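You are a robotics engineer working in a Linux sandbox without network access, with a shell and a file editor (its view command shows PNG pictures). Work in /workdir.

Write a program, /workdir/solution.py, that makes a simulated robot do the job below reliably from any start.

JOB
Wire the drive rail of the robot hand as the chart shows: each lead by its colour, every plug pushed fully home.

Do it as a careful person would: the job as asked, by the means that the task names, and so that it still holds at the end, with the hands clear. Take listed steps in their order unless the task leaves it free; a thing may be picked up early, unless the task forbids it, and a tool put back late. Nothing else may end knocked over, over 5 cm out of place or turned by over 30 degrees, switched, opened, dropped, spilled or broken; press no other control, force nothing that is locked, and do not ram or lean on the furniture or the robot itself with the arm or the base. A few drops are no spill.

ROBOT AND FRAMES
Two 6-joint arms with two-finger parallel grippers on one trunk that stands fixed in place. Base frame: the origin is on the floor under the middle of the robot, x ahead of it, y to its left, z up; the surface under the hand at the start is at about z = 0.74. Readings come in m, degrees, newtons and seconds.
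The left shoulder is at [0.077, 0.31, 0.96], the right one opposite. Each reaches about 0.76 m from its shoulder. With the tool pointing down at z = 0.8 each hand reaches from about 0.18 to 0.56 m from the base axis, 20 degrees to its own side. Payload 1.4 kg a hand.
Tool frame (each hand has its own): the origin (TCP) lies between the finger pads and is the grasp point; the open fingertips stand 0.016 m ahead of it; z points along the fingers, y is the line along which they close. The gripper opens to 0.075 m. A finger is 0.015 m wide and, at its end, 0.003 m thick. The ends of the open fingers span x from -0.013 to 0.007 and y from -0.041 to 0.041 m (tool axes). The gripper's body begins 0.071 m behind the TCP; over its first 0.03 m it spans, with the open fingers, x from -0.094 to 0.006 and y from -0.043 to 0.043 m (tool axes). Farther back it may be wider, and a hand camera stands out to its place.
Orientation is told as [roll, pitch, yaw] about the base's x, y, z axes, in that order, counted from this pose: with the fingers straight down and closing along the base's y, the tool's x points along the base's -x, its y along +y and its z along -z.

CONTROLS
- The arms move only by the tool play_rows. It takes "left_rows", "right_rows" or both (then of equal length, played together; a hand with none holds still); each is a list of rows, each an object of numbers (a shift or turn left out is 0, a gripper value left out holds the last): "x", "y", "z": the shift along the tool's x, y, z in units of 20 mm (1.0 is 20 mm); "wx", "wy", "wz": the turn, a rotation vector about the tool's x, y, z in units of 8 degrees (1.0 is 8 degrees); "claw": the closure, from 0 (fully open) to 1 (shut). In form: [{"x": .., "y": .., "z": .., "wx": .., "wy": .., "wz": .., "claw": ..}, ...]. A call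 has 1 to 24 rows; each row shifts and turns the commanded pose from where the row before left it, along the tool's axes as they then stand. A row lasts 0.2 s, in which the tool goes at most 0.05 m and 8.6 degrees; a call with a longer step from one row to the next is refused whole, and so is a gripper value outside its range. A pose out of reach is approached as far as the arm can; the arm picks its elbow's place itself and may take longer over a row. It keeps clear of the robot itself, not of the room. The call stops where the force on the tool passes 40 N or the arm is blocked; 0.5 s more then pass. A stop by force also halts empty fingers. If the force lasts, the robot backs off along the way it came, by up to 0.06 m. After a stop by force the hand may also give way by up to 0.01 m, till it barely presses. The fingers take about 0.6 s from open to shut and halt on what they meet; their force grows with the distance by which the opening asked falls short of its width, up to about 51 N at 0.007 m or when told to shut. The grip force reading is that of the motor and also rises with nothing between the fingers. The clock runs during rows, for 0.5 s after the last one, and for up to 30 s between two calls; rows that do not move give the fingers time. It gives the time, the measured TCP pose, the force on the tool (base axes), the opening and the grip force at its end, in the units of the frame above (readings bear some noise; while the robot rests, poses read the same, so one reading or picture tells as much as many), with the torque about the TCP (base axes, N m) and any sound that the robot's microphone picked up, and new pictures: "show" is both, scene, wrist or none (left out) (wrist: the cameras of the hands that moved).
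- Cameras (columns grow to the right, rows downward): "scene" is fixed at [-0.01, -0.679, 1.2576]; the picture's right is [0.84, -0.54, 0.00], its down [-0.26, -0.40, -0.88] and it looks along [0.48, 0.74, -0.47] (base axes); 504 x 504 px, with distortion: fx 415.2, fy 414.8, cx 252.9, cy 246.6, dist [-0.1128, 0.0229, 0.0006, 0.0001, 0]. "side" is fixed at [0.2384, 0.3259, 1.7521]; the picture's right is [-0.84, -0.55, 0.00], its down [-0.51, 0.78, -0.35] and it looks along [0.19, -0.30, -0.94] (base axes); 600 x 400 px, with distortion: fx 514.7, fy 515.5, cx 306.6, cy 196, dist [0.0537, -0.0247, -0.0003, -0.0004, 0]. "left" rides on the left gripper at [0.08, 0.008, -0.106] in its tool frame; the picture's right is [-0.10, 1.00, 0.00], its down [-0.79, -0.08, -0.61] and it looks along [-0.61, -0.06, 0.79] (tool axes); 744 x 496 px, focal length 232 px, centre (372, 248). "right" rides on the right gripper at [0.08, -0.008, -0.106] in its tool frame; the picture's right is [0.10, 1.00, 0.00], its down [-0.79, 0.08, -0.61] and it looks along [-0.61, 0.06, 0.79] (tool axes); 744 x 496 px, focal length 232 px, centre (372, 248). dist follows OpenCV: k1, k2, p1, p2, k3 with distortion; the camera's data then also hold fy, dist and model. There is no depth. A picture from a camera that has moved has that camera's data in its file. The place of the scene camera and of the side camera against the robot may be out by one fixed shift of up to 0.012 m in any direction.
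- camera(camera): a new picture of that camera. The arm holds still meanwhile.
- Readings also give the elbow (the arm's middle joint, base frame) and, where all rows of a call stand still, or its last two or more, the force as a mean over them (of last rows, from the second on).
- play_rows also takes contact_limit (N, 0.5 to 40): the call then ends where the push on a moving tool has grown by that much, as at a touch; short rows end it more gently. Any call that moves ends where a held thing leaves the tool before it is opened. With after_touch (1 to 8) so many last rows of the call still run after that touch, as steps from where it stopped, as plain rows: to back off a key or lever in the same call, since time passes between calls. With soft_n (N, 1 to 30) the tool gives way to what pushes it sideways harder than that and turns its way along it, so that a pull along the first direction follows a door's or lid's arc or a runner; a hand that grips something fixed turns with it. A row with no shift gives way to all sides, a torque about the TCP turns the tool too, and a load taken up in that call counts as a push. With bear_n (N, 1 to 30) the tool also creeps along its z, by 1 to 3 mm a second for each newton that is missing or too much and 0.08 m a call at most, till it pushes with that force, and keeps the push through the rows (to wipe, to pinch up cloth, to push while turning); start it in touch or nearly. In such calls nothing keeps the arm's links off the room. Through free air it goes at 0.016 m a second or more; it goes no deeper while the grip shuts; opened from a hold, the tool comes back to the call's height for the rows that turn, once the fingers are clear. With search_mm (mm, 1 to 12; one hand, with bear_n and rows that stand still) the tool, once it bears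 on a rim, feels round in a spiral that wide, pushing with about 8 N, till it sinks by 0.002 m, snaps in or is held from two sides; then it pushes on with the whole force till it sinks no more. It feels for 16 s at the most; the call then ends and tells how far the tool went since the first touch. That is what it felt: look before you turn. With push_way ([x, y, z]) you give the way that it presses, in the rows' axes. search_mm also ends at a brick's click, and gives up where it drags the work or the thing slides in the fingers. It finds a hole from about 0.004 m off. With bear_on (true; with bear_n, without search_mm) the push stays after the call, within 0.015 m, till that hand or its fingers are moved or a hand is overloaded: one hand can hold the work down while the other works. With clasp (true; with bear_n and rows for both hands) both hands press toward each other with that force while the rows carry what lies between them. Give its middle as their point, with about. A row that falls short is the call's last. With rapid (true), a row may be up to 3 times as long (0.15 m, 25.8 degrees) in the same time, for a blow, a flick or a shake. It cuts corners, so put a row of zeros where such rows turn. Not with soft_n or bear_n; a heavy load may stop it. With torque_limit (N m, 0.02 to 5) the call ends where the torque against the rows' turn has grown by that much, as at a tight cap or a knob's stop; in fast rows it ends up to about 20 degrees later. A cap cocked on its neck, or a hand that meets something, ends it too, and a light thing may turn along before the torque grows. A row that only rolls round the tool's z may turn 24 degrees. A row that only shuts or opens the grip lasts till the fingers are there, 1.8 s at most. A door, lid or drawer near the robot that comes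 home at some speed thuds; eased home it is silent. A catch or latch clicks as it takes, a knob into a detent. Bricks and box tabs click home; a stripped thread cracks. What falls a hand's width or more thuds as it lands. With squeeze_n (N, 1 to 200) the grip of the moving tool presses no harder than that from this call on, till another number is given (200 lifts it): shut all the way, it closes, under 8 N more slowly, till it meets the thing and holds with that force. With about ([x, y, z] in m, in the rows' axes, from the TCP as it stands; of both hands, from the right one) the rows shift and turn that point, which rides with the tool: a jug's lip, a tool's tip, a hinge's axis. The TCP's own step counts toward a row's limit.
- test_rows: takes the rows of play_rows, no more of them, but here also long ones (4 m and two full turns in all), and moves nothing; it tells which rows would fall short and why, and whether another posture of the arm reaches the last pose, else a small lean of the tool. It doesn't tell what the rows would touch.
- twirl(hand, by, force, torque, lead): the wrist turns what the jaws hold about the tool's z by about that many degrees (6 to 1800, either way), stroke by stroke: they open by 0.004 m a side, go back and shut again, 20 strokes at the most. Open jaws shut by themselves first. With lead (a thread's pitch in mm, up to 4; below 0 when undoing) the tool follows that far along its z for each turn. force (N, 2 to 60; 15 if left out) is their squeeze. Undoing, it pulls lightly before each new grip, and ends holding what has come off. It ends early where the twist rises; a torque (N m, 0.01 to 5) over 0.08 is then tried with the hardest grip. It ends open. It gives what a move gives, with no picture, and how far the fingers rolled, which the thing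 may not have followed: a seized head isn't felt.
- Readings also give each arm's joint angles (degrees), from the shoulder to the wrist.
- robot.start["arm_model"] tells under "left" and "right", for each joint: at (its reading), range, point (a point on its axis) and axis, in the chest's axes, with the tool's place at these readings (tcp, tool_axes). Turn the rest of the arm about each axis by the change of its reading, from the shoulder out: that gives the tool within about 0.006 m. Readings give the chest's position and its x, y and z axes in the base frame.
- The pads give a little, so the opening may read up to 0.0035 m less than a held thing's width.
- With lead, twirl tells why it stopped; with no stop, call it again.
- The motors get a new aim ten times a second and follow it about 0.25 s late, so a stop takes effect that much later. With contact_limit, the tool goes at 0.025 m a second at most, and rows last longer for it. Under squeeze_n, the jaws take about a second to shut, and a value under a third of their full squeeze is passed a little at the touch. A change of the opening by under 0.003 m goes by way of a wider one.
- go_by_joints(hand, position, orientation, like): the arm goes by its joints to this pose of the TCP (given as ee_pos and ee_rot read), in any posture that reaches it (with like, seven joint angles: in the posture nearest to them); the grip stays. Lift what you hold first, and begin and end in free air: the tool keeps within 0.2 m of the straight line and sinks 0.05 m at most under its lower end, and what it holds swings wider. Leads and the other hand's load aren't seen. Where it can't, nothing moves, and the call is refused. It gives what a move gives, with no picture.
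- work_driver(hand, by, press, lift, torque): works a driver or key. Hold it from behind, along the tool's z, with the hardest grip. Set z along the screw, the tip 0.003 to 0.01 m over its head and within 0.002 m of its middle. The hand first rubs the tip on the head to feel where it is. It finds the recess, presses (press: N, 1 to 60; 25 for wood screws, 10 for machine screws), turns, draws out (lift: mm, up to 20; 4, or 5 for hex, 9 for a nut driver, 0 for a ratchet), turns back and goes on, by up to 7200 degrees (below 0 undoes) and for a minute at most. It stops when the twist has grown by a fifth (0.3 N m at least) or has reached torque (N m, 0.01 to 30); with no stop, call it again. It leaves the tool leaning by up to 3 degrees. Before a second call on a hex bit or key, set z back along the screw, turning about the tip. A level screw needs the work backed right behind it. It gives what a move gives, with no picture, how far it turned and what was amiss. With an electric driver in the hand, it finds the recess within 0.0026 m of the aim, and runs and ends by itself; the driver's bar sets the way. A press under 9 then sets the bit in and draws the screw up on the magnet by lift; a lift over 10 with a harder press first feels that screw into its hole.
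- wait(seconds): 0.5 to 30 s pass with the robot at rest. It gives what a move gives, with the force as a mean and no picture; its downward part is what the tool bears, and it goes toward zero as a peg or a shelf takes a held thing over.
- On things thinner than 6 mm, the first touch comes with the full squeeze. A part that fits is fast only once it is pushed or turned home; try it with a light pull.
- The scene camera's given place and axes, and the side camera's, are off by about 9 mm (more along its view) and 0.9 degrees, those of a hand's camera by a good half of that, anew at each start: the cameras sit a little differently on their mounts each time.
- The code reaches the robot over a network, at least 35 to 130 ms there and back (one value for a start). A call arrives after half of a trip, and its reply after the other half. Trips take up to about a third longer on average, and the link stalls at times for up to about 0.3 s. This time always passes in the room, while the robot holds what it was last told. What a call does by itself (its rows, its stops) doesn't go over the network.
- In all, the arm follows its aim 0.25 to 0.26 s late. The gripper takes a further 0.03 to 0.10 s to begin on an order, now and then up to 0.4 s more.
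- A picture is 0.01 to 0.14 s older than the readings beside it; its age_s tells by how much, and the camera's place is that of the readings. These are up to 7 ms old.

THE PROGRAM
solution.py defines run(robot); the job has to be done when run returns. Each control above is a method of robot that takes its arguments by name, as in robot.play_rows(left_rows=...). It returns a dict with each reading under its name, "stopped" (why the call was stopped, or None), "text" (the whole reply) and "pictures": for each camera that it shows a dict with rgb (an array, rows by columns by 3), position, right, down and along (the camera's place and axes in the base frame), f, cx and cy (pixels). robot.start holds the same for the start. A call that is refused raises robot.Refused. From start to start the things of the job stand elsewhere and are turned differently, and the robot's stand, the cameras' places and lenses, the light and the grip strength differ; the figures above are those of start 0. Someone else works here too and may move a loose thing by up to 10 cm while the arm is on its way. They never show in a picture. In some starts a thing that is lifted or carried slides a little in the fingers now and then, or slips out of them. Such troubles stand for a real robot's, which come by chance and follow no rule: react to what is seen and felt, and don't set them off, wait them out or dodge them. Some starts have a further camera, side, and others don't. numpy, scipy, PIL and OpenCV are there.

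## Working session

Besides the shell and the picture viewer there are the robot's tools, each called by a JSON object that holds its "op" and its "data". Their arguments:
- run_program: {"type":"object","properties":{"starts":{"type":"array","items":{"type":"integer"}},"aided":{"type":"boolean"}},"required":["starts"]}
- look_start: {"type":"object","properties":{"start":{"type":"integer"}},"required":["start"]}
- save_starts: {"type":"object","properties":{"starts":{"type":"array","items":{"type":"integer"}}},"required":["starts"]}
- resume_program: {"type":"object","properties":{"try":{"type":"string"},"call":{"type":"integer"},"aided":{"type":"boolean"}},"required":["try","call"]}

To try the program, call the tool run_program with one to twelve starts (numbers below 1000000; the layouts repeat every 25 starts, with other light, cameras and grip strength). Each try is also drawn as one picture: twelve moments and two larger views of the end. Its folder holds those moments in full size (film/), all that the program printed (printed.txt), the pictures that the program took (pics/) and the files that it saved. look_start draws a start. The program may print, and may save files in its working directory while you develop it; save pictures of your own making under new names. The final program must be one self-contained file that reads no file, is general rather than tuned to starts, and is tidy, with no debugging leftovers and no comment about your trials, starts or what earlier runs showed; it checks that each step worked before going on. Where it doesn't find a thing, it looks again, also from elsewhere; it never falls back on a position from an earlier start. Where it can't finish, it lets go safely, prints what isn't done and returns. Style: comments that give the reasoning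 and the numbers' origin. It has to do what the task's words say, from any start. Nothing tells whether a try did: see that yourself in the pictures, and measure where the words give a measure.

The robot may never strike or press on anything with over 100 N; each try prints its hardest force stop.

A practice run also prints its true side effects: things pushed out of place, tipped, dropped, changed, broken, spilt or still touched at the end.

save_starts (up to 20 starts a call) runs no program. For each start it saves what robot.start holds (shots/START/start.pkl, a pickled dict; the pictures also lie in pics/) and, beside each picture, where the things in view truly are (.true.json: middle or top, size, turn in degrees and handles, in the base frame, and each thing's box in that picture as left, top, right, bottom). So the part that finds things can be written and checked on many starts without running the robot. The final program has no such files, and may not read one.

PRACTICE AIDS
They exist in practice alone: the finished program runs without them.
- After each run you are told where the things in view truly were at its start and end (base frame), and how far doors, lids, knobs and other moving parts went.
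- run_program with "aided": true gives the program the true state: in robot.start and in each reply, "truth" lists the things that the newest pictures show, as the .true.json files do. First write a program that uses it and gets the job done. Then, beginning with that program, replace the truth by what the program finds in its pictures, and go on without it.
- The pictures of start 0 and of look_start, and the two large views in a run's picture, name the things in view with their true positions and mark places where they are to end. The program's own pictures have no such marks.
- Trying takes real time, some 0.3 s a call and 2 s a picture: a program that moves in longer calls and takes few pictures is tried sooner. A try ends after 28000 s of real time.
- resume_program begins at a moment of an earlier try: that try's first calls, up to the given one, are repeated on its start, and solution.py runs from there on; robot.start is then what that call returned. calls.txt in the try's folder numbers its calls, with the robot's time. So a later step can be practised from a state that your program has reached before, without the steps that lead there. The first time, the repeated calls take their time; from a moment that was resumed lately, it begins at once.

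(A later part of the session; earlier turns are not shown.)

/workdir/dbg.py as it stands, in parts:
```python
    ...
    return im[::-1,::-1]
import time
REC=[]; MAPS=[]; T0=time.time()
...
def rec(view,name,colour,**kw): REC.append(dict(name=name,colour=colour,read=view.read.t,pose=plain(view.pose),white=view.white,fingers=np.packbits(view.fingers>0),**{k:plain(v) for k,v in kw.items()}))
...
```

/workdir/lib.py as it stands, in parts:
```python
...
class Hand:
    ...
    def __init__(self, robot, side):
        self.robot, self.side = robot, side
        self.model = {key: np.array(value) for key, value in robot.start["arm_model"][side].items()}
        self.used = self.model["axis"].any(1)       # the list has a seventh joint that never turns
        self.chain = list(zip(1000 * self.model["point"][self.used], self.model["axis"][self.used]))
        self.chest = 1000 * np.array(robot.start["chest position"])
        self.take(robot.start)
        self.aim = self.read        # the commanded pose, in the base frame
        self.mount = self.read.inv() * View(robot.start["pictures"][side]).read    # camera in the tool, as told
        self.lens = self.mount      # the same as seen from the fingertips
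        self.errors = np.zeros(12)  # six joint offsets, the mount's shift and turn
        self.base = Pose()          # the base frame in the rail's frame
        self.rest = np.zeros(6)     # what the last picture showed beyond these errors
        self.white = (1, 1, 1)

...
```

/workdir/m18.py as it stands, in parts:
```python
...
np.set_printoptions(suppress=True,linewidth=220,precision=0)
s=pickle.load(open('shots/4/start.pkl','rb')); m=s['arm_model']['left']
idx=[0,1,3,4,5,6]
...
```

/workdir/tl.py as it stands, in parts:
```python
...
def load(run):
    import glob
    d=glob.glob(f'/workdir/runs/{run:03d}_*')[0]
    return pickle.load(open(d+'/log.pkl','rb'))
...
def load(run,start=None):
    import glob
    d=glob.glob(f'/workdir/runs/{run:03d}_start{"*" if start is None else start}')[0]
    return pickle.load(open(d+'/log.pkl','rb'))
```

{"op": "run_program", "data": {"starts": [4,0]}}

```text
start 4: the program ran to its end; ended at 952 s after 607 calls; force stops 6, the hardest at 60 N; side effects: none; picture: runs/012_start4/film.png
truly, at the start (base frame, m): red lead middle [0.348, 0.41, 0.743]; red plug middle [0.456, 0.429, 0.747], turned -93.0 degrees; red plug middle [0.453, 0.381, 0.747], turned -93.0 degrees; yellow lead middle [0.275, 0.216, 0.743]; yellow plug middle [0.374, 0.248, 0.747], turned -85.0 degrees; yellow plug middle [0.378, 0.201, 0.747], turned -85.0 degrees; blue lead middle [0.325, 0.116, 0.743]; blue plug middle [0.418, 0.149, 0.747], turned -85.0 degrees; blue plug middle [0.422, 0.101, 0.747], turned -84.0 degrees; green lead middle [0.354, 0.034, 0.743]; green plug middle [0.441, 0.048, 0.747], turned -97.0 degrees; green plug middle [0.436, 0.001, 0.747], turned -97.0 degrees; green lead middle [0.282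, -0.083, 0.743]; green plug middle [0.368, -0.062, 0.747], turned -92.0 degrees; green plug middle [0.366, -0.11, 0.747], turned -92.0 degrees; green lead middle [0.326, -0.185, 0.743]
truly, at the end (base frame, m): red lead middle [0.392, 0.277, 0.763]; red plug middle [0.482, 0.385, 0.78], turned -90.0 degrees; red plug middle [0.482, 0.169, 0.78], turned -91.0 degrees; yellow lead middle [0.395, 0.219, 0.761]; yellow plug middle [0.484, 0.307, 0.78], turned -90.0 degrees; yellow plug middle [0.484, 0.131, 0.78], turned -91.0 degrees; blue lead middle [0.364, 0.068, 0.755]; blue plug middle [0.33, 0.173, 0.747], turned -7.0 degrees; blue plug middle [0.484, 0.093, 0.78], turned -90.0 degrees; green lead middle [0.402, 0.029, 0.759]; green plug middle [0.483, 0.055, 0.78], turned -90.0 degrees; green plug middle [0.483, -0.002, 0.779], turned -90.0 degrees; green lead middle [0.399, -0.069, 0.77]; green plug middle [0.483, -0.042, 0.78], turned -90.0 degrees; green plug middle [0.483, -0.096, 0.78], turned -90.0 degrees; green lead middle [0.399, -0.163, 0.77]
crowd 0.000 None [-131.8 -232.9    7.2] [-0.  -0.6 71.1] b n 31
  786 l d70 pinch: [-127.6 -220.6    7.4] [-0.  -0.6 71.1] to [-151.8 -242.9    7. ] yaw 45.00 heel [-140.1 -268.7    0.8] pitch [  0.  -20.   70.9] w 1.9 n 6  ['stops so far: 6, the hardest at 60 N']
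 m60 partner  b n 33
 m61 blue 151 crowd 0.000 None [-161.9 -226.     7.5] [-0.1 -0.9 79.5] b n 29
  808 r d71 pinch: [-159.5 -213.2    7.7] [-0.1 -0.9 79.5] to [-181.9 -236.     7. ] yaw 45.00 heel [-169.7 -263.6    2.4] pitch [ -0.  -20.   79.9] w 0.0 n 0  ['stops so far: 6, the hardest at 60 N']
 m62 partner  b n 38
 m63 blue 151 crowd 0.000 None [-163.  -223.3    8.2] [-0.1 -1.  79.6] b n 29
  830 r d72 pinch: [-160.7 -210.5    8.4] [-0.1 -1.  79.6] to [-183.  -233.3    7. ] yaw 45.00 heel [-169.7 -260.9    2.6] pitch [  0.  -20.   79.3] w 0.0 n 0  ['stops so far: 6, the hardest at 60 N']
 m64 partner  b n 38
 m65 blue 151 crowd 0.000 None [-164.5 -220.2    7.8] [-0.1 -0.8 81.3] b n 29
  853 r d73 pinch: [-162.5 -207.3    8. ] [-0.1 -0.8 81.3] to [-184.5 -230.2    7. ] yaw 45.00 heel [-174.7 -259.4    5. ] pitch [  0.  -20.   81.1] w 0.0 n 0  ['stops so far: 6, the hardest at 60 N']
 m66 partner  b n 38
 m67 blue 151 crowd 0.000 None [-163.6 -220.     8. ] [-0.1 -0.9 81.7] b n 29
  876 r d74 pinch: [-161.8 -207.2    8.2] [-0.1 -0.9 81.7] to [-183.6 -230.     7. ] yaw 45.00 heel [-169.  -259.1    2.4] pitch [  0.  -20.   81.5] w 0.0 n 0  ['stops so far: 6, the hardest at 60 N']
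 m68 partner  b n 37
 m69 blue 151 crowd 0.000 None [-166.4 -216.     7.4] [-0.1 -1.2 80.3] b n 30
  900 r d75 pinch: [-164.2 -203.2    7.7] [-0.1 -1.2 80.3] to [-186.4 -226.     7. ] yaw 45.00 heel [-177.2 -255.3    5. ] pitch [  0.  -20.   80.7] w 0.0 n 0  ['stops so far: 6, the hardest at 60 N']
 m70 partner  b n 38
 m71 blue 151 crowd 0.000 None [-166.3 -215.5    8. ] [-0.1 -0.8 81.7] b n 30
  923 r d76 pinch: [-164.5 -202.7    8.2] [-0.1 -0.8 81.7] to [-186.3 -225.5    7. ] yaw 45.00 heel [-176.  -254.9    4.9] pitch [  0.  -20.   81.4] w 0.0 n 0  ['stops so far: 6, the hardest at 60 N']
 m72 done  b n 40
 m73 end  b n 25
  seats ['0: 0.5/1.00', '78: 0.0/0.18', '151: 7.4/0.18']
 m74 end   n 32
  seats ['216: 0.9/0.97', '254: 0.4/1.00', '151: 1.5/0.01', '292: 0.6/0.99', '330: 0.7/0.91']
 m75 end   n 33
  seats ['292: 0.6/0.97', '330: 0.5/0.94', '387: -0.9/0.81', '427: 1.4/0.82', '481: -0.5/0.84']
 m76 end   n 27
  seats ['481: 0.5/0.85', '521: -0.4/0.87', '575: 1.2/0.89', '615: 1.4/0.84', '669: 0.0/0.00']
real 1393

start 0: the program ran to its end; ended at 705 s after 455 calls; force stops 0; side effects: none; picture: runs/012_start0/film.png
truly, at the start (base frame, m): red lead middle [0.295, 0.286, 0.743]; red plug middle [0.406, 0.292, 0.747], turned -100.0 degrees; red plug middle [0.393, 0.241, 0.748], turned -101.0 degrees; yellow lead middle [0.391, 0.23, 0.743]; yellow plug middle [0.495, 0.236, 0.747], turned -100.0 degrees; yellow plug middle [0.486, 0.188, 0.747], turned -100.0 degrees; blue lead middle [0.391, 0.107, 0.743]; blue plug middle [0.481, 0.148, 0.747], turned -79.0 degrees; blue plug middle [0.49, 0.101, 0.747], turned -79.0 degrees; green lead middle [0.34, -0.09, 0.743]; green plug middle [0.424, -0.061, 0.747], turned -87.0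 degrees; green plug middle [0.427, -0.109, 0.747], turned -87.0 degrees; green lead middle [0.441, -0.128, 0.743]; green plug middle [0.493, -0.057, 0.747], turned -78.0 degrees; green plug middle [0.503, -0.104, 0.747], turned -78.0 degrees; green lead middle [0.38, -0.27, 0.743]
truly, at the end (base frame, m): red lead middle [0.442, 0.178, 0.763]; red plug middle [0.532, 0.285, 0.78], turned -90.0 degrees; red plug middle [0.532, 0.069, 0.78], turned -91.0 degrees; yellow lead middle [0.444, 0.119, 0.762]; yellow plug middle [0.534, 0.207, 0.78], turned -90.0 degrees; yellow plug middle [0.534, 0.031, 0.78], turned -91.0 degrees; blue lead middle [0.446, 0.064, 0.761]; blue plug middle [0.534, 0.134, 0.78], turned -90.0 degrees; blue plug middle [0.534, -0.007, 0.78], turned -91.0 degrees; green lead middle [0.448, -0.169, 0.776]; green plug middle [0.533, -0.142, 0.78], turned -89.0 degrees; green plug middle [0.533, -0.196, 0.78], turned -90.0 degrees; green lead middle [0.465, -0.106, 0.771]; green plug middle [0.533, -0.045, 0.78], turned -90.0 degrees; green plug middle [0.533, -0.102, 0.78], turned -90.0 degrees; green lead middle [0.449, -0.264, 0.77]
 0, 216)
 m40 red 0 crowd 0.000 left [-131.     7.     6.6] [ 0.   0.2 20.9] rr n 23
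  594 l d53 hover: [-118.1   12.1    6.4] [ 0.2  0.8 20.9] share 1.00 moved [ 0.7  0.4 -0.2] w 22.9 n 11  
  598 l d54 shut: [-117.7   10.5    6.9] [-0.2 -0.  20.8] share 0.74 heel 1.31 covered 0.00 held [-14.   -0.   23.1] w 12.4 n 10  
    carry [ 0.1 -0.8 -3. ] w 12.4  
    carry [-1.2 -1.9 -0.2] w 12.4  
    carry [-0.9 -0.8 -0. ] w 12.4  
  603 l d55 standoff: [-24.9   0.3  40.8] [ 0.   0.5 -0.1] share 0.83 slid [-0.1  0.   0.1] da [-0.  -0.4 -0.2] covered 0.00 w 12.4 n 16  
    in [-9.2  0.1 -0.2] [-4.5 -0.3 -0.2] [-1.5  0.1  0.2] F10 [7.2 1.  1.6] F16 [9.8 1.6 2.6] F21 [13.8  1.5  3.9]S F26 [16.2  1.4  4.6] F0 [11.  -0.7  1. ]
  620 l d56 home: [ 1.2 -0.2 40.7] [-0.6  1.4 -0.1] tip [11.2 -0.3 -0.1] w 12.4 n 11  
 m41 partner  r n 35
 m42 red 216 crowd 0.047 left [ -97.  -127.5    7. ] [  0.1   0.4 -12.4] r n 24
  635 l d57 pinch: [ -84.3 -130.3    6.9] [  0.1   0.4 -12.4] to [-107.  -147.5    7. ] yaw 12.57 heel [-141.8 -109.2    1.2] pitch [  0.  -20.  -32.2] w 1.9 n 21  
 m43 partner  r n 34
 m44 red 216 crowd 0.002 left [-125.8 -168.9    6.7] [ -0.   -0.8 -57.2] r n 27
  648 l d58 hover: [-118.1 -181.3    8.5] [  0.   -0.6 -55.2] share 0.65 moved [ 0.7 -1.4  1.6] w 22.3 n 9  
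  651 l d59 shut: [-118.7 -183.2    9. ] [ -0.3   0.1 -55.4] share 0.44 heel 3.44 covered 0.00 held [-14.3   0.   23.4] w 12.4 n 0  
    carry [1.2 1.5 0.3] w 12.4  
    carry [2.1 0.8 3.2] w 12.4  
    carry [-1.  -0.2  0.7] w 12.4  
  656 l d60 standoff: [ -26.6 -220.7   38.7] [-0.8  0.7 -0.5] share 0.81 slid [ 2.4  0.  -0.1] da [-0.   1.2 -0.2] covered 0.00 w 12.4 n 26  
    miss [-9.1 -1.8  1.7] [-5.4  0.1 -0.7] [-2.2  1.1  0.4] F10 [3.9 1.8 1.4]
  666 l d61 again: [ -19.6 -215.    40.3] [-0.4  0.  -0.2] w 12.4 n 23  
    in F0 [1.6 1.1 0.4] [-8.4 -0.9  2.1] [-4.9 -0.5  0.5] [-2.7  0.7 -0.6] F10 [4.4 3.2 0.6] F16 [10.6  4.   1.9]S F21 [11.9  4.3  2.2] F0 [ 7.5  2.9 -0.2]
  680 l d62 home: [  -4.5 -215.9   41.2] [-0.7  1.6 -0.7] tip [ 5.5 -0.1  0.4] w 12.4 n 20  
 m45 done   n 34
 m46 end   n 25
  seats ['0: 0.3/1.00', '78: -0.3/0.16', '151: 0.3/0.20']
 m47 end   n 36
  seats ['216: 0.5/0.98', '254: 0.4/1.00', '151: 7.8/0.13', '292: 0.7/1.00', '330: 0.2/0.86']
 m48 end   n 37
  seats ['292: 0.8/0.99', '330: 0.5/0.77', '387: 1.5/0.87', '427: 1.5/0.81', '481: -0.9/0.77']
 m49 end   n 27
  seats ['481: 0.1/0.83', '521: 0.6/0.71', '575: 1.1/0.92', '615: 1.7/0.79', '669: -0.3/0.79']
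real 1130
```

```bash
cd /workdir; ls runs | tail -3; cat > pr.sh <<'E'
#!/bin/bash
# pr.sh run start
cat runs/$(printf %03d $1)_start$2/printed.txt | sed 's/  */ /g; s/\[ /[/g; s/ \]/]/g; s/-0\. /0 /g; s/\. / /g; s/\.\]/]/g' | cut -c1-${3:-260}
E
chmod +x pr.sh; ./pr.sh 12 4
```

```text
011_start4
012_start0
012_start4
 m1 survey ryyggggggbb n 47
 m2 survey rryyggggggggbb n 46
 m3 survey yyggggggggbb n 42
 plan ['0:1.8', '78:1.1', '151:1.2', '330:0.1', '427:11.1', '521:11.1', '615:0.3']
== ('green', 330, 387)
 pair [14254.5 10004.2 6899.3 4042.5 1909.1 625.8 -4.4]
 m4 green 387 crowd 0.000 right [-60.3 -384 7.2] [1 -1 -6.3] yyggggggbb n 42
 50 r d1 hover: [-47 -385.3 6.9] [1.4 -0.7 -5.7] share 0.99 moved [0.5 0.2 -0.4] w 24.5 n 38 
 54 r d2 shut: [-47.3 -385.1 7.4] [-0.2 0 -5.5] share 0.64 heel 1.55 covered 0.00 held [-13.4 0 22.3] w 14.9 n 33 
 carry [0.3 0.5 -2.1] w 14.9 
 carry [-0.9 1 -0.6] w 14.9 
 carry [0.7 -0.2 2.3] w 14.9 
 58 r d3 standoff: [-26.4 -387.7 42.3] [0 0.3 -0.3] share 0.78 slid [0.7 0.3 -0.6] da [0 -0.4 0.3] covered 0.00 w 14.9 n 35 
 in [-9.2 -1.3 0] [-4.4 1.1 1.1] [-2 0.4 -0] F10 [10.6 -1.1 1.6] F16 [13.8 -2.4 2] F21 [18.7 -2.9 2.8]S F26 [20.3 -3.5 3.4] F0 [14.4 -0.5 0.1]
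 74 r d4 home: [0.1 -387.2 40.8] [0.7 1.6 0.8] tip [13.1 0 -0.1] w 14.9 n 29 
 m5 partner [-1.5 501.5 1345.1] len 291/298 rryygggggggbb n 42
 m6 green 330 crowd 0.000 left [-31.3 -329.4 7] [-0.5 -0.8 12.3] gggbb n 42
 91 l d5 hover: [-18.2 -326.4 7.2] [-0.2 -0.5 12.3] share 0.99 moved [0.4 0.2 -0.1] w 25.2 n 34 
 95 l d6 shut: [-18.3 -326.8 7.1] [-0.1 0 12.5] share 0.48 heel 1.60 covered 0.00 held [-12.3 0 22.1] w 14.9 n 26 
 carry [0.1 0.5 -2.3] w 14.9 
 carry [-0.7 0.5 -1.7] w 14.9 
 carry [-0.1 1 2.3] w 14.9 
 99 l d7 standoff: [-28.6 -330.1 42.8] [0 0.1 0.3] share 0.83 slid [-1.5 0 0.5] da [0 0.2 -0.1] covered 0.00 w 14.9 n 33 
 in [-9.8 0 0.8] [-4.5 -0.2 0.8] [-1.5 0.9 0.1] F10 [8.2 0.8 1.7] F16 [12.8 2 2.3] F21 [18.4 2.3 2.8]S F26 [19.7 3.1 3.5] F0 [14.5 0.7 0.4]
 115 l d8 home: [0.5 -329.9 40.5] [-1.1 1.3 -0.3] tip [13.5 0 -0.3] w 14.9 n 28 
 m7 done [-6.3] len 312/321 rryyggggggbb n 44
 plan ['0:1.6', '78:1.0', '151:1.1', '427:0.0', '521:11.1', '615:0.5']
== ('green', 427, 481)
 pair [7328 5231.9 4440.3 2702.5 1152.4]
 m8 green 481 crowd 0.000 right [-130.1 -495 6.6] [1.6 -1.3 -2] yggggggbb n 34
 133 r d9 hover: [-116.4 -495.3 6.1] [1.5 -0.4 -1.5] share 1.00 moved [0.7 0.2 -0.8] w 24.2 n 39 
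 136 r d10 shut: [-116.9 -494.2 6.8] [0.1 0 -1.5] share 0.66 heel 1.30 covered 0.00 held [-12.8 0 22.4] w 14.9 n 34 
 carry [-1.1 0.8 -1.8] w 14.9 
 carry [-1.9 3.4 -1.1] w 14.9 
 carry [-0.8 0.4 1.6] w 14.9 
 141 r d11 standoff: [-28.6 -480.1 43] [0.1 -0.1 -0.4] share 0.76 slid [-0.6 0.4 -0.2] da [0.1 0.5 0.2] covered 0.00 w 14.9 n 36 
 in [-9.9 -0.3 -0.1] [-4 0.2 0.7] [-2.2 -0.2 0.6] F10 [9.5 -0.4 1.4] F16 [13.1 -1.6 2.1] F21 [18.4 -1.7 2.9]S F26 [19.2 -2.2 3.5] F0 [13.7 0.4 0.3]
 157 r d12 home: [0.2 -481.1 40.8] [0.6 1.1 0.4] tip [13.2 0 0.1] w 14.9 n 28 
 m9 partner [-1.7 582.5 1411.2] len 291/298 rryygggggbb n 43
 m10 green 427 crowd 0.023 right [-49.6 -400.3 6.8] [-2.1 -1.1 28.8] ygggbb n 41
 173 r d13 pinch: [-38.2 -394 7] [-2.1 -1.1 28.8] to [-59.6 -420.3 7] yaw 3.80 heel [-80.5 -418.8 1.7] pitch [0 -20 28.7] w 1.7 n 9 
 m11 partner [0.1 534.4 1277.4] len 291/298 rryygggggbb n 43
 m12 green 427 crowd 0.000 right [-51.4 -405.2 6.5] [-1 -0.9 30.5] ygggbb n 42
 186 r d14 hover: [-40.4 -397.8 6.6] [0.6 -1 31.3] share 0.97 moved [-0.2 0.8 -0.1] w 24.2 n 13 
 190 r d15 shut: [-41.7 -398.5 7.1] [-0.1 -0.2 31.4] share 0.58 heel 2.09 covered 0.00 held [-11.6 0 22.6] w 15.1 n 10 
 carry [-0.3 1.5 -2.3] w 15.1 
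 carry [3.5 -0.2 2.5] w 15.1 
 carry [-0.5 -0.9 0.8] w 15.1 
 194 r d16 standoff: [-30.1 -424.2 40.1] [0.6 0.2 -0.6] share 0.83 slid [-1 0.3 0.3] da [-0.1 1.3 0.2] covered 0.00 w 15.1 n 32 
 in [-9.7 1.5 0.4] [-4.6 -0.4 0.4] [-1.6 0 0.6] F10 [10.4 -0.8 1.6] F16 [14 -2.2 1.9] F21 [19.3 -2.5 3]S F26 [20.7 -3.4 3.7] F0 [15.2 -0.7 0.2]
 210 r d17 home: [1 -427.3 40.4] [0.9 1.3 0.5] tip [14 -0.2 -0.4] w 15.1 n 26 
 m13 done [-2.5] len 309/322 rryyggggbb n 44
 plan ['0:1.7', '78:1.0', '151:1.1', '521:0.0', '615:0.4']
== ('green', 521, 575)
 pair [975 186.2 -4.1]
 m14 green 521 crowd 0.000 right [-83.5 -551 7] [0.4 -0.6 -3.6] ggggbb n 35
 225 r d18 hover: [-70 -551.8 6.4] [0.4 -0.1 -3.5] share 1.00 moved [0.5 0.1 -0.7] w 25.0 n 27 
 228 r d19 shut: [-69.9 -551.6 7.7] [-0.1 0 -3.5] share 0.65 heel 2.14 covered 0.00 held [-12.9 0 22.5] w 14.9 n 20 
 carry [0.4 0.4 -1.7] w 14.9 
 carry [-1.1 0.7 -0.3] w 14.9 
 carry [-1.2 0.6 0.8] w 14.9 
 233 r d20 standoff: [-28 -521.6 41.1] [-0.1 0 -0.2] share 0.81 slid [-0.2 0.4 -0.6] da [0 -3.4 0.2] covered 0.00 w 14.9 n 29 
 in [-11.1 -0.2 -0.4] [-3.7 0.3 1.2] [-2.2 -0.2 -0.3] F10 [7.8 -1.4 1.7] F16 [12.6 -2 2.6] F21 [17.8 -2.8 3.5]S F26 [19.7 -3.5 4.2] F0 [14.6 -1.6 0.6]
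 249 r d21 home: [-0.2 -521.1 40.6] [0.5 1.1 0.6] tip [12.8 0.1 -0.1] w 14.9 n 24 
 m15 partner [-1.3 1071.5 2411.7] len 291/297 rryygggbb n 43
 m16 green 575 crowd 0.000 right [-67.7 -604.7 7.1] [0.6 -0.6 -41] gb n 29
 261 r d22 hover: [-57.8 -613.6 6.8] [0.5 -0.4 -41.1] share 0.99 moved [0.1 -0.4 -0.4] w 25.0 n 11 
 264 r d23 shut: [-57.3 -611.7 7.4] [0 -0.1 -41] share 0.72 heel 1.60 covered 0.00 held [-12.2 0 21.8] w 14.9 n 8 
 carry [-0.8 0.5 -2.2] w 14.9 
 carry [-3.2 4.2 -1.6] w 14.9 
 carry [-1.4 1.4 1.4] w 14.9 
 269 r d24 standoff: [-27.9 -577.9 40.3] [-0.7 0.4 -0.1] share 0.75 slid [-0.1 0.4 -0.5] da [0 -0.5 0.4] covered 0.00 w 14.9 n 23 
 in [-9.9 0.2 0.6] [-4.5 0.4 0.4] [-1.2 0.4 0.2] F10 [8.6 -0.3 2.2] F16 [12.2 -0.7 3.3] F21 [16.7 -1.1 4.3]S F26 [18.8 -1.4 5] F0 [13.7 0.4 1.3]
 286 r d25 home: [-0.3 -575.1 41.2] [0.2 1.3 0.4] tip [12.7 0 0.4] w 14.9 n 20 
 m17 done [-2.6] len 312/322 rryyggbb n 41
 plan ['0:1.7', '78:1.1', '151:1.2', '615:0.0']
== ('green', 615, 669)
 pair [1130.8]
 m18 green 669 crowd 0.000 right [-162.1 -684.5 6.7] [1.6 -1.2 -13.6] ggb n 28
 299 r d26 hover: [-148.8 -687.5 6.2] [0.7 -0.2 -13.1] share 1.00 moved [0.7 0 -0.8] w 25.0 n 17 
 302 r d27 shut: [-149.1 -687 6.9] [-0.3 0 -13.2] share 0.62 heel 1.76 covered 0.00 held [-13 0 23.1] w 14.9 n 15 
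 carry [14.5 -3.1 -56.3] w 14.9 
 STOP stopped in row 4 (right hand): the force on the tool passed its limit at 48 N (the readings are from after the stop); the commanded pose is now the measured one ['stops so far: 1, the hardest at 48 N', 'stopped in row 4 (right hand): the force on the too
 m19 anew ggbb n 32
 pair [1097.2]
 m20 green 669 crowd 0.000 right [-166.7 -683.3 6.4] [3.1 -0.7 -13] gg n 17
 STOP stopped in row 8 (right hand): the force on the tool passed its limit at 40 N (the readings are from after the stop); the commanded pose is now the measured one ['stops so far: 2, the hardest at 48 N', 'stopped in row 8 (right hand): the force on the too
 316 r d28 hover: [-153.7 -686.3 6.6] [1.3 0.1 -12.5] share 0.91 moved [0.3 -0.1 0] w 24.7 n 16 stopped in row 8 (right hand): the force on the tool passed its limit at 40 N (the readings are from after the stop); the commanded pose is now the measured one ['s
 319 r d29 shut: [-153.7 -686.6 6.9] [0.3 0.1 -12.5] share 0.70 heel 7.08 covered 0.00 held [-11.1 0 28.2] w 14.6 n 15 ['stops so far: 2, the hardest at 48 N']
 carry [19.9 -4.2 -59.1] w 14.6 ['stops so far: 2, the hardest at 48 N']
 STOP stopped in row 4 (right hand): the force on the tool passed its limit at 60 N (the readings are from after the stop); the commanded pose is now the measured one ['stops so far: 3, the hardest at 60 N', 'stopped in row 4 (right hand): the force on the too
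 m21 anew ggbb n 33
 pair [1141.2]
 m22 green 669 crowd 0.000 right [-162.2 -685.2 6.6] [3.2 -1 -12.8] gg n 20
 STOP stopped in row 6 (right hand): the force on the tool passed its limit at 40 N (the readings are from after the stop); the commanded pose is now the measured one ['stops so far: 4, the hardest at 60 N', 'stopped in row 6 (right hand): the force on the too
 335 r d30 pinch: [-149.5 -688.1 6.8] [3.2 -1 -12.8] to [-182.2 -675.2 7] yaw -12.78 heel [-195.6 -677.4 8.5] pitch [0 -20 -12.6] w 0.0 n 9 ['stops so far: 4, the hardest at 60 N']
 m23 anew yggbb n 38
 pair [1137.8]
 m24 green 669 crowd 0.000 right [-161.3 -685.1 6.7] [1.2 -1.1 -13.6] ggbb n 29
 345 r d31 hover: [-148.2 -688.3 6.1] [0.3 -0.3 -13.7] share 1.00 moved [0.5 -0.1 -0.8] w 25.0 n 18 ['stops so far: 4, the hardest at 60 N']
 349 r d32 shut: [-148.8 -688.3 6.8] [0.1 0.1 -13.3] share 0.71 heel 3.77 covered 0.00 held [-9.1 0 22.9] w 14.9 n 15 ['stops so far: 4, the hardest at 60 N']
 carry [10.7 -3 -13.4] w 14.9 ['stops so far: 4, the hardest at 60 N']
 carry [10 0.2 -12.5] w 14.9 ['stops so far: 4, the hardest at 60 N']
 carry [9.6 -1.5 -11.4] w 14.9 ['stops so far: 4, the hardest at 60 N']
 354 r d33 standoff: [-17 -671.3 30.7] [-0.2 -0.2 0.2] share 0.65 slid [-1.5 0.2 0.6] da [0 0.7 0.1] covered 0.00 w 14.9 n 16 ['stops so far: 4, the hardest at 60 N']
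 miss [1.1 -1.7 -11] [-0.6 -1.3 -4] [-2.3 0.2 -1.2] F10 [3.4 -0.4 1]
 365 r d34 again: [-16 -671.3 29.7] [0 -0.1 -0] w 14.9 n 16 ['stops so far: 4, the hardest at 60 N']
 in F0 [1 -0.5 -0.1] [1.2 -1.6 -11.6] [-1.2 -0.9 -4.4] [-2.3 -0.5 -1.2] F10 [5.7 0.8 2.2] F16 [9.6 1.1 3.6] F21 [12.4 0.7 4.7] F26 [14.7 0.3 5.4] F31 [16 0.4 6.2] F35 [17.2 -0.4 6.9] F0 [13.7 -1.2 -3.9]
 387 r d35 home: [-0.6 -669.1 40.7] [0.1 2.6 0.6] tip [12.4 0.1 -0.3] w 14.6 n 15 ['stops so far: 4, the hardest at 60 N']
 STOP stopped in row 16 (right hand): the force on the tool passed its limit at 40 N (the readings are from after the stop); the commanded pose is now the measured one ['stops so far: 5, the hardest at 60 N', 'stopped in row 16 (right hand): the force on the t
 m25 anew ggbb n 34
 pair [-5.9]
 m26 green 615 crowd 0.000 right [-119.5 -600.4 6.9] [0.7 -1 -2.3] ggbb n 26
 406 r d36 hover: [-105.8 -600.1 6.2] [1.3 0 -0.7] share 0.93 moved [0.8 0.8 -0.9] w 24.2 n 22 ['stops so far: 5, the hardest at 60 N']
 STOP stopped in row 3 (right hand): the force on the tool passed its limit at 40 N (the readings are from after the stop); the commanded pose is now the measured one ['stops so far: 6, the hardest at 60 N', 'stopped in row 3 (right hand): the force on the too
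 410 r d37 shut: [-105.5 -598.8 7.2] [0 -0.1 -0.4] share 0.66 heel 7.90 covered 0.00 held [-15.6 0 32] w 14.9 n 25 ['stops so far: 6, the hardest at 60 N']
 carry [-0.6 0.4 -1.2] w 14.9 ['stops so far: 6, the hardest at 60 N']
 carry [-0.6 2.4 -0.2] w 14.9 ['stops so far: 6, the hardest at 60 N']
 carry [-0.1 1 1.2] w 14.9 ['stops so far: 6, the hardest at 60 N']
 415 r d38 standoff: [-28 -613 42.7] [0.1 -0.1 -0] share 0.70 slid [0.1 0.7 -1] da [0 -4.3 0.5] covered 0.00 w 14.9 n 20 ['stops so far: 6, the hardest at 60 N']
 in [-8.8 0.2 0.4] [-4 -0.4 1.1] [-2.6 -0.2 -0.3] F10 [8.1 -0.4 1.4] F16 [12.9 -1.2 2.9] F21 [16.2 -1.2 3.8] F26 [20 -0.9 5.1]S F31 [21.2 -1.4 6.6] F0 [15.2 -0.7 2.4]
 435 r d39 home: [0.9 -615 42.9] [0.3 1.5 0.3] tip [13.9 0.1 2.1] w 14.6 n 18 ['stops so far: 6, the hardest at 60 N']
 m27 partner [-1.6] len 288/296 yygbb n 36
 m28 green 669 crowd 0.000 right [-135.6 -711.1 7.1] [-0.1 0.2 -78.8] gb n 25
 447 r d40 hover: [-137.3 -725.6 8.2] [-0.1 0 -79.7] share 0.43 moved [-4.2 -1.7 1.2] w 24.7 n 0 ['stops so far: 6, the hardest at 60 N']
 451 r d41 shut: [-139.3 -729.4 10.9] [-0.8 0 -79.6] share 0.36 heel 3.31 covered 0.00 held [-16.6 0 22.8] w 14.9 n 0 ['stops so far: 6, the hardest at 60 N']
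 m29 partner [-1.8] len 288/295 yygbb n 34
 m30 green 669 crowd 0.000 right [-137.6 -711.9 6.9] [-1 0.5 -80.3] gb n 24
 464 r d42 hover: [-139.7 -725.7 8.3] [-2.1 0.4 -82.4] share 0.37 moved [-4.3 -1 1.4] w 25.2 n 0 ['stops so far: 6, the hardest at 60 N']
 m31 partner [-2.6] len 288/295 yygbb n 35
 m32 green 669 crowd 0.000 right [-137.6 -711.9 7] [-0.4 0.4 -79.8] gb n 25
 478 r d43 pinch: [-135.3 -724.7 6.9] [-0.4 0.4 -79.8] to [-147.6 -691.9 7] yaw -45.00 heel [-149.6 -676.3 2.9] pitch [0 -20 -79.9] w 0.0 n 0 ['stops so far: 6, the hardest at 60 N']
 m33 partner [-2.5] len 288/295 ryygbb n 34
 m34 green 669 crowd 0.000 right [-137.3 -711.7 6.9] [-0.4 0.2 -83.2] g n 24
 493 r d44 hover: [-140.2 -725.5 8.1] [-1.1 0 -84.4] share 0.37 moved [-4.4 -0.8 1.3] w 24.5 n 0 ['stops so far: 6, the hardest at 60 N']
 m35 partner [-3.9] len 288/295 yygbb n 34
 m36 green 669 crowd 0.000 right [-137.3 -711.6 7.1] [-0.3 0.2 -82.3] g n 24
 504 r d45 hover: [-139.9 -725.6 8.4] [-0.5 0 -83.1] share 0.38 moved [-4.3 -1.1 1.3] w 25.2 n 0 ['stops so far: 6, the hardest at 60 N']
 m37 partner [-4.1] len 288/295 yygbb n 34
 m38 green 669 crowd 0.000 right [-137.3 -711.6 7] [-1 -0.1 -83.1] gb n 24
 520 r d46 pinch: [-135.7 -724.5 7] [-1 -0.1 -83.1] to [-147.3 -691.6 7] yaw -45.00 heel [-142.2 -674.7 1.3] pitch [0 -20 -77.8] w 2.4 n 0 ['stops so far: 6, the hardest at 60 N']
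 m39 partner [-4.9] len 288/295 yygbb n 35
 m40 green 669 crowd 0.000 right [-156.8 -701 7] [-1 -0.3 -87.1] gbb n 26
 535 r d47 hover: [-160.9 -714.6 8.2] [-1.4 -0.5 -88.6] share 0.33 moved [-4.7 -0.6 1.2] w 25.2 n 0 ['stops so far: 6, the hardest at 60 N']
 m41 partner [-4.8] len 288/295 yygbb n 35
 m42 green 669 crowd 0.000 right [-156.8 -700.9 6.9] [-0.7 -0.8 -86.7] gbb n 26
 547 r d48 hover: [-160.6 -714.5 8.5] [-1.6 -1 -88] share 0.35 moved [-4.6 -0.6 1.4] w 25.0 n 0 ['stops so far: 6, the hardest at 60 N']
 m43 done [630.4] len 294/320 ygbb n 35
 plan ['0:1.8', '78:1.1', '151:1.2']
== ('yellow', 78, 254)
 m44 yellow 78 crowd 0.000 left [-122.4 -136.7 6.3] [0 0.4 5] rryybb n 23
 560 l d49 hover: [-109.1 -135.7 6.5] [0 0.6 4.9] share 1.00 moved [0.3 -0.1 0.3] w 22.8 n 27 ['stops so far: 6, the hardest at 60 N']
 564 l d50 shut: [-108.2 -136.9 7.7] [-0.3 -0.1 5.1] share 0.83 heel 1.67 covered 0.00 held [-13.2 0 21.9] w 12.2 n 23 ['stops so far: 6, the hardest at 60 N']
 carry [-0.2 -0.4 -1.9] w 12.2 ['stops so far: 6, the hardest at 60 N']
 carry [-1.4 -3.2 -0.9] w 12.2 ['stops so far: 6, the hardest at 60 N']
 carry [-1.1 0.5 0.3] w 12.2 ['stops so far: 6, the hardest at 60 N']
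 569 l d51 standoff: [-29.5 -77.9 41.3] [-0.2 0.2 0.6] share 0.63 slid [-0.9 -0.1 -0] da [0 -3.1 -0.1] covered 0.00 w 12.2 n 22 ['stops so far: 6, the hardest at 60 N']
 in [-11 0.8 -0.6] [-4.4 0 0.3] [-1.3 0.3 0.4] F10 [6.5 -0.1 1.1] F16 [11.5 -1.3 2.4] F21 [14.3 -2.1 3.2] F26 [18.9 -1.9 4.4]S F31 [21.1 -1.8 5.8] F0 [15.2 -0.6 0.9]
 589 l d52 home: [0.5 -78.1 41.3] [0.1 1.2 0.4] tip [14.5 0 0.5] w 12.2 n 20 ['stops so far: 6, the hardest at 60 N']
 m45 partner rrybb n 38
 m46 yellow 254 crowd 0.000 left [-104.4 -191.6 6.3] [0 -0.5 -51.2] rrybb n 29
 600 l d53 hover: [-96.3 -202.4 6.7] [0.4 0.2 -51.4] share 0.98 moved [-0.1 -0.6 0.3] w 22.8 n 10 ['stops so far: 6, the hardest at 60 N']
 604 l d54 shut: [-95.2 -201.6 8] [-0.1 -0.2 -51.1] share 0.83 heel 1.12 covered 0.00 held [-15 0 22.2] w 12.2 n 5 ['stops so far: 6, the hardest at 60 N']
 carry [-0.8 1 -1.8] w 12.2 ['stops so far: 6, the hardest at 60 N']
 carry [0.8 6.3 3.7] w 12.2 ['stops so far: 6, the hardest at 60 N']
 carry [-0.9 1.6 0.4] w 12.2 ['stops so far: 6, the hardest at 60 N']
 610 l d55 standoff: [-28.4 -256.9 39.1] [-0.5 0.5 -0] share 0.92 slid [-0.2 0 0.1] da [0 -1.2 -0.2] covered 0.00 w 12.2 n 23 ['stops so far: 6, the hardest at 60 N']
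 in [-9.5 0.3 0.3] [-4.3 0 -0] [-2.1 0.7 -0.4] F10 [7.3 0.8 1.9] F16 [12.7 1.4 2.6] F21 [18.7 1.8 3.6]S F26 [20.5 2 4.3] F0 [15.5 0.6 0.4]
 626 l d56 home: [0.7 -253.9 40.8] [-1 1.6 -0.1] tip [14.7 0.1 -0] w 12.2 n 19 ['stops so far: 6, the hardest at 60 N']
 m47 done rrb n 36
 plan ['0:0.0', '151:5.0']
== ('red', 0, 216)
 m48 red 216 crowd 0.000 left [-40.7 -4.3 6.5] [0 -0.2 -2.9] rrbb n 21
 637 l d57 hover: [-26.9 -5.2 6.6] [0.1 0 -3.1] share 1.00 moved [0.8 -0.2 0] w 22.1 n 17 ['stops so far: 6, the hardest at 60 N']
 641 l d58 shut: [-26.9 -3 7.2] [-0.2 -0.1 -2.5] share 0.78 heel 1.50 covered 0.00 held [-13.5 0 22.6] w 12.5 n 14 ['stops so far: 6, the hardest at 60 N']
 carry [-0.7 0.6 -3.6] w 12.5 ['stops so far: 6, the hardest at 60 N']
 carry [1 6.6 0.4] w 12.5 ['stops so far: 6, the hardest at 60 N']
 carry [-0.7 1.7 0.3] w 12.5 ['stops so far: 6, the hardest at 60 N']
 647 l d59 standoff: [-24.4 -214.9 40.9] [0.4 0.3 -0.2] share 0.97 slid [-1.2 0.1 0.5] da [0 -0.4 -0.1] covered 0.00 w 12.5 n 26 ['stops so far: 6, the hardest at 60 N']
 in [-10.9 2.8 -0.6] [-3.7 -0.1 0.9] [-1.3 -0.1 0.3] F10 [7.2 0.3 1.2] F16 [10 0.6 1.6] F21 [15.5 0.9 2.8]S F26 [16.4 1.2 3.8] F0 [11.6 0.5 -0.2]
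 664 l d60 home: [1.1 -216 40.3] [-1.1 1.1 -0.1] tip [11.1 0 -0.4] w 12.5 n 19 ['stops so far: 6, the hardest at 60 N']
 m49 partner rbb n 31
 m50 red 0 crowd 0.000 left [-53.6 10.4 6.7] [0 -0.7 55.4] rb n 20
 675 l d61 hover: [-48.9 24.8 8.6] [0.4 -0.9 55.4] share 0.99 moved [-2.7 3.7 1.7] w 22.1 n 6 ['stops so far: 6, the hardest at 60 N']
 679 l d62 shut: [-49.7 24.4 8.8] [0.1 -0.1 55.5] share 0.85 heel 2.79 covered 0.00 held [-12.7 0 21.8] w 12.5 n 0 ['stops so far: 6, the hardest at 60 N']
 carry [-1.5 0.5 -2.5] w 12.5 ['stops so far: 6, the hardest at 60 N']
 carry [3.1 -1.7 -3.1] w 12.5 ['stops so far: 6, the hardest at 60 N']
 carry [-1.6 1.1 -0.4] w 12.5 ['stops so far: 6, the hardest at 60 N']
 684 l d63 standoff: [-24.9 2.3 38.3] [-0.3 0.6 0.8] share 0.90 slid [-0.3 0.1 -0] da [0 -0.3 -0.1] covered 0.00 w 12.5 n 13 ['stops so far: 6, the hardest at 60 N']
 in [-12.2 1.6 -2.3] [-3.3 0.1 1.1] [-1.4 -0.3 0.6] F10 [7.4 -1.1 1.9] F16 [9.7 -1.5 2.6] F21 [14.2 -1.8 3.4]S F26 [16.7 -1.7 4.6] F0 [11.6 -0.1 0.3]
 701 l d64 home: [1.5 -0.4 40.3] [0.1 1.4 0.3] tip [11.5 -0.3 -0.4] w 12.5 n 9 ['stops so far: 6, the hardest at 60 N']
 m51 done b n 35
 plan ['151:5.1']
== ('blue', 151, 292)
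 m52 survey bb n 35
 m53 survey gbb n 37
 m54 survey gbb n 35
 m55 blue 292 crowd 0.000 left [-74 -284 7.3] [0 -0.2 5.5] bb n 35
 725 l d65 hover: [-60.8 -282.7 7.1] [0 0.2 5.5] share 1.00 moved [0.2 0 -0.3] w 22.1 n 26 ['stops so far: 6, the hardest at 60 N']
 729 l d66 shut: [-60.3 -284.1 7.6] [-0.3 -0.1 5.6] share 0.93 heel 1.42 covered 0.00 held [-13.2 0 21.8] w 12.2 n 21 ['stops so far: 6, the hardest at 60 N']
 carry [0.5 0.1 -2.1] w 12.2 ['stops so far: 6, the hardest at 60 N']
 carry [0.2 -0.6 -1.1] w 12.2 ['stops so far: 6, the hardest at 60 N']
 carry [-0.2 0.4 0.6] w 12.2 ['stops so far: 6, the hardest at 60 N']
 733 l d67 standoff: [-29 -292.1 41.3] [-0.1 0.4 0.5] share 0.92 slid [-0.7 0.1 0.2] da [0 -1.4 -0] covered 0.00 w 12.2 n 23 ['stops so far: 6, the hardest at 60 N']
 in [-9.5 0.2 0] [-3.5 0.2 0.2] [-1.4 0.1 -0.5] F10 [7.7 0.8 1.1] F16 [12.8 1.2 2] F21 [18.5 1.9 3.1]S F26 [20.5 2.5 3.6] F0 [15.1 0.4 -0]
 749 l d68 home: [0.4 -292 40.6] [-1 1.7 -0.1] tip [14.4 -0.1 -0.3] w 12.2 n 18 ['stops so far: 6, the hardest at 60 N']
 m56 partner b n 38
 m57 blue 151 crowd 0.047 left [-60 -218.8 7.2] [0 -0.5 27.5] b n 31
 763 l d69 pinch: [-48.5 -212.8 7.3] [0 -0.5 27.5] to [-120 -288.8 7] yaw 27.52 heel [-101.7 -246.1 1.2] pitch [0 -20 30.5] w 2.2 n 8 ['stops so far: 6, the hardest at 60 N']
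 m58 partner b n 36
 m59 blue 151 crowd 0.000 None [-131.8 -232.9 7.2] [0 -0.6 71.1] b n 31
 786 l d70 pinch: [-127.6 -220.6 7.4] [0 -0.6 71.1] to [-151.8 -242.9 7] yaw 45.00 heel [-140.1 -268.7 0.8] pitch [0 -20 70.9] w 1.9 n 6 ['stops so far: 6, the hardest at 60 N']
 m60 partner b n 33
 m61 blue 151 crowd 0.000 None [-161.9 -226 7.5] [-0.1 -0.9 79.5] b n 29
 808 r d71 pinch: [-159.5 -213.2 7.7] [-0.1 -0.9 79.5] to [-181.9 -236 7] yaw 45.00 heel [-169.7 -263.6 2.4] pitch [0 -20 79.9] w 0.0 n 0 ['stops so far: 6, the hardest at 60 N']
 m62 partner b n 38
 m63 blue 151 crowd 0.000 None [-163 -223.3 8.2] [-0.1 -1 79.6] b n 29
 830 r d72 pinch: [-160.7 -210.5 8.4] [-0.1 -1 79.6] to [-183 -233.3 7] yaw 45.00 heel [-169.7 -260.9 2.6] pitch [0 -20 79.3] w 0.0 n 0 ['stops so far: 6, the hardest at 60 N']
 m64 partner b n 38
 m65 blue 151 crowd 0.000 None [-164.5 -220.2 7.8] [-0.1 -0.8 81.3] b n 29
 853 r d73 pinch: [-162.5 -207.3 8] [-0.1 -0.8 81.3] to [-184.5 -230.2 7] yaw 45.00 heel [-174.7 -259.4 5] pitch [0 -20 81.1] w 0.0 n 0 ['stops so far: 6, the hardest at 60 N']
 m66 partner b n 38
 m67 blue 151 crowd 0.000 None [-163.6 -220 8] [-0.1 -0.9 81.7] b n 29
 876 r d74 pinch: [-161.8 -207.2 8.2] [-0.1 -0.9 81.7] to [-183.6 -230 7] yaw 45.00 heel [-169 -259.1 2.4] pitch [0 -20 81.5] w 0.0 n 0 ['stops so far: 6, the hardest at 60 N']
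 m68 partner b n 37
 m69 blue 151 crowd 0.000 None [-166.4 -216 7.4] [-0.1 -1.2 80.3] b n 30
 900 r d75 pinch: [-164.2 -203.2 7.7] [-0.1 -1.2 80.3] to [-186.4 -226 7] yaw 45.00 heel [-177.2 -255.3 5] pitch [0 -20 80.7] w 0.0 n 0 ['stops so far: 6, the hardest at 60 N']
 m70 partner b n 38
 m71 blue 151 crowd 0.000 None [-166.3 -215.5 8] [-0.1 -0.8 81.7] b n 30
 923 r d76 pinch: [-164.5 -202.7 8.2] [-0.1 -0.8 81.7] to [-186.3 -225.5 7] yaw 45.00 heel [-176 -254.9 4.9] pitch [0 -20 81.4] w 0.0 n 0 ['stops so far: 6, the hardest at 60 N']
 m72 done b n 40
 m73 end b n 25
 seats ['0: 0.5/1.00', '78: 0.0/0.18', '151: 7.4/0.18']
 m74 end n 32
 seats ['216: 0.9/0.97', '254: 0.4/1.00', '151: 1.5/0.01', '292: 0.6/0.99', '330: 0.7/0.91']
 m75 end n 33
 seats ['292: 0.6/0.97', '330: 0.5/0.94', '387: -0.9/0.81', '427: 1.4/0.82', '481: -0.5/0.84']
 m76 end n 27
 seats ['481: 0.5/0.85', '521: -0.4/0.87', '575: 1.2/0.89', '615: 1.4/0.84', '669: 0.0/0.00']
real 1393
```

```bash
cd /workdir
cat > m23.py <<'E'
from lib import *
import pickle
exec(open('dbg.py').read().split('import time')[0])
REC,M=pickle.load(open('runs/012_start4/rec.pkl','rb'))
for m in M:
    if 296<m[6]<318: print(m[6],m[5],m[1][2],m[2][2],m[3],m[4],(m[7] or '')[-330:].replace('\n','|'))
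st=pickle.load(open('shots/4/start.pkl','rb')); print(st['arm_model']['right']['range'])
E
python3 m23.py; grep -n "" runs/012_start4/calls.txt | sed -n '205,222p'; grep -i -c short runs/012_start*/printed.txt; grep -h -o "\['.*" runs/012_start*/printed.txt | grep -v plan | grep -v "^\['[0-9]" | sed 's/[0-9]\+/N/g' | sort | uniq -c | cut -c1-400
```

```text
298.9 7 [ 323.1 -295.7  802. ] [ 322.9 -295.3  802.3] [  5.   -2.7 159.  -10.9  99.8  13.8] [-1.3 -0.6  3.5] 
300.3 3 [ 323.1 -295.9  769.8] [ 322.3 -295.6  770.4] [  4.9   8.  161.3 -23.8  99.8  13.8] [-2.4  0.   2.5] 
301.5 3 [ 324.2 -296.   759.1] [ 322.9 -294.9  759.7] [  5.   12.  161.6 -28.1  99.8  13.9] [-1.7  0.4  3.3] 
302.5 1 [ 324.2 -296.   759.1] [ 323.3 -294.5  759.8] [  5.1  12.1 161.5 -28.   99.9  13.9] [-1.7 -0.5  1.8] 
303.5 5 [ 303.5 -290.2  818.7] [ 318.  -293.1  762.3] [  5.6  10.3 162.5 -27.1 100.   14.2] [ 2.5 -0.6 -3.1] 
305.1 7 [ 318.7 -295.3  759.4] [ 318.7 -295.3  759.4] [  5.2  11.6 162.6 -28.7 100.2  13.7] [-2.5  1.8  4.9] 100.0, -140.0]|chest position: [-0.0002, 0.0001, 0.96]|chest axes: [[1.0, 0.0, 0.0002], [0.0, 1.0, -0.0001], [-0.0002, 0.0001, 1.0]]|stops so far: 1, the hardest at 48 N|stopped in row 4 (right hand): the force on the tool passed its limit at 48 N (the readings are from after the stop); the commanded pose is now the measured one
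306.1 1 [ 318.7 -295.3  759.4] [ 318.1 -294.7  760.8] [  5.4  10.9 162.7 -28.2 100.2  13.8] [ 1.   0.3 -0.1] 
306.9 5 [ 298.5 -290.   815.8] [ 318.2 -294.4  762.5] [  5.5  10.3 162.7 -27.5 100.2  13.8] [ 1.   0.  -2.7] 
308.7 6 [ 307.2 -305.7  943.7] [ 326.  -311.   890.3] [ -2.6   0.2 124.4  42.8  88.7  -3.2] [-4.3  0.6 -1.7] 
311.4 3 [ 330.2 -303.4  870.8] [ 347.8 -308.7  818.2] [ -2.   18.2 121.8  33.9  88.9  -2.8] [-4.9  0.   0.9] 
315.8 8 [ 336.9 -300.9  759.6] [ 336.9 -300.9  759.6] [  2.9  13.9 158.7 -27.6  98.3  12. ] [-1.1  0.5 -2.4] he tool's z of: [110.0, -140.0]|chest position: [-0.0001, 0.0, 0.96]|chest axes: [[1.0, 0.0, 0.0], [0.0, 1.0, 0.0], [0.0, 0.0, 1.0]]|stops so far: 2, the hardest at 48 N|stopped in row 8 (right hand): the force on the tool passed its limit at 40 N (the readings are from after the stop); the commanded pose is now the measured one
317.1 2 [ 318.1 -295.7  769.5] [ 319.1 -295.2  768.8] [  4.4   7.9 162.6 -25.6  98.6  12.9] [ 2.7 -0.6 -3.5] 
[[-148.0, 173.0], [-88.0, 118.0], [0.0, 0.0], [2.0, 175.0], [-88.0, 88.0], [2.0, 178.0], [-118.0, 118.0]]
205:205 323.5 s play_rows
206:206 325.4 s play_rows
207:207 325.5 s camera
208:208 328.1 s play_rows
209:209 328.2 s camera
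210:210 331.8 s play_rows
211:211 332.0 s camera
212:212 333.1 s play_rows
213:213 334.1 s play_rows
214:214 335.1 s play_rows
215:215 335.1 s camera
216:216 336.2 s play_rows
217:217 338.0 s play_rows
218:218 339.4 s play_rows
219:219 339.5 s camera
220:220 342.1 s play_rows
221:221 342.1 s camera
222:222 345.1 s play_rows
runs/012_start0/printed.txt:0
runs/012_start4/printed.txt:0
      7 ['stops so far: N, the hardest at N N', 'stopped in row N (right hand): the force on the tool passed its limit at N N (the readings are from after the stop); the commanded pose is now the measured one']
     70 ['stops so far: N, the hardest at N N']
```

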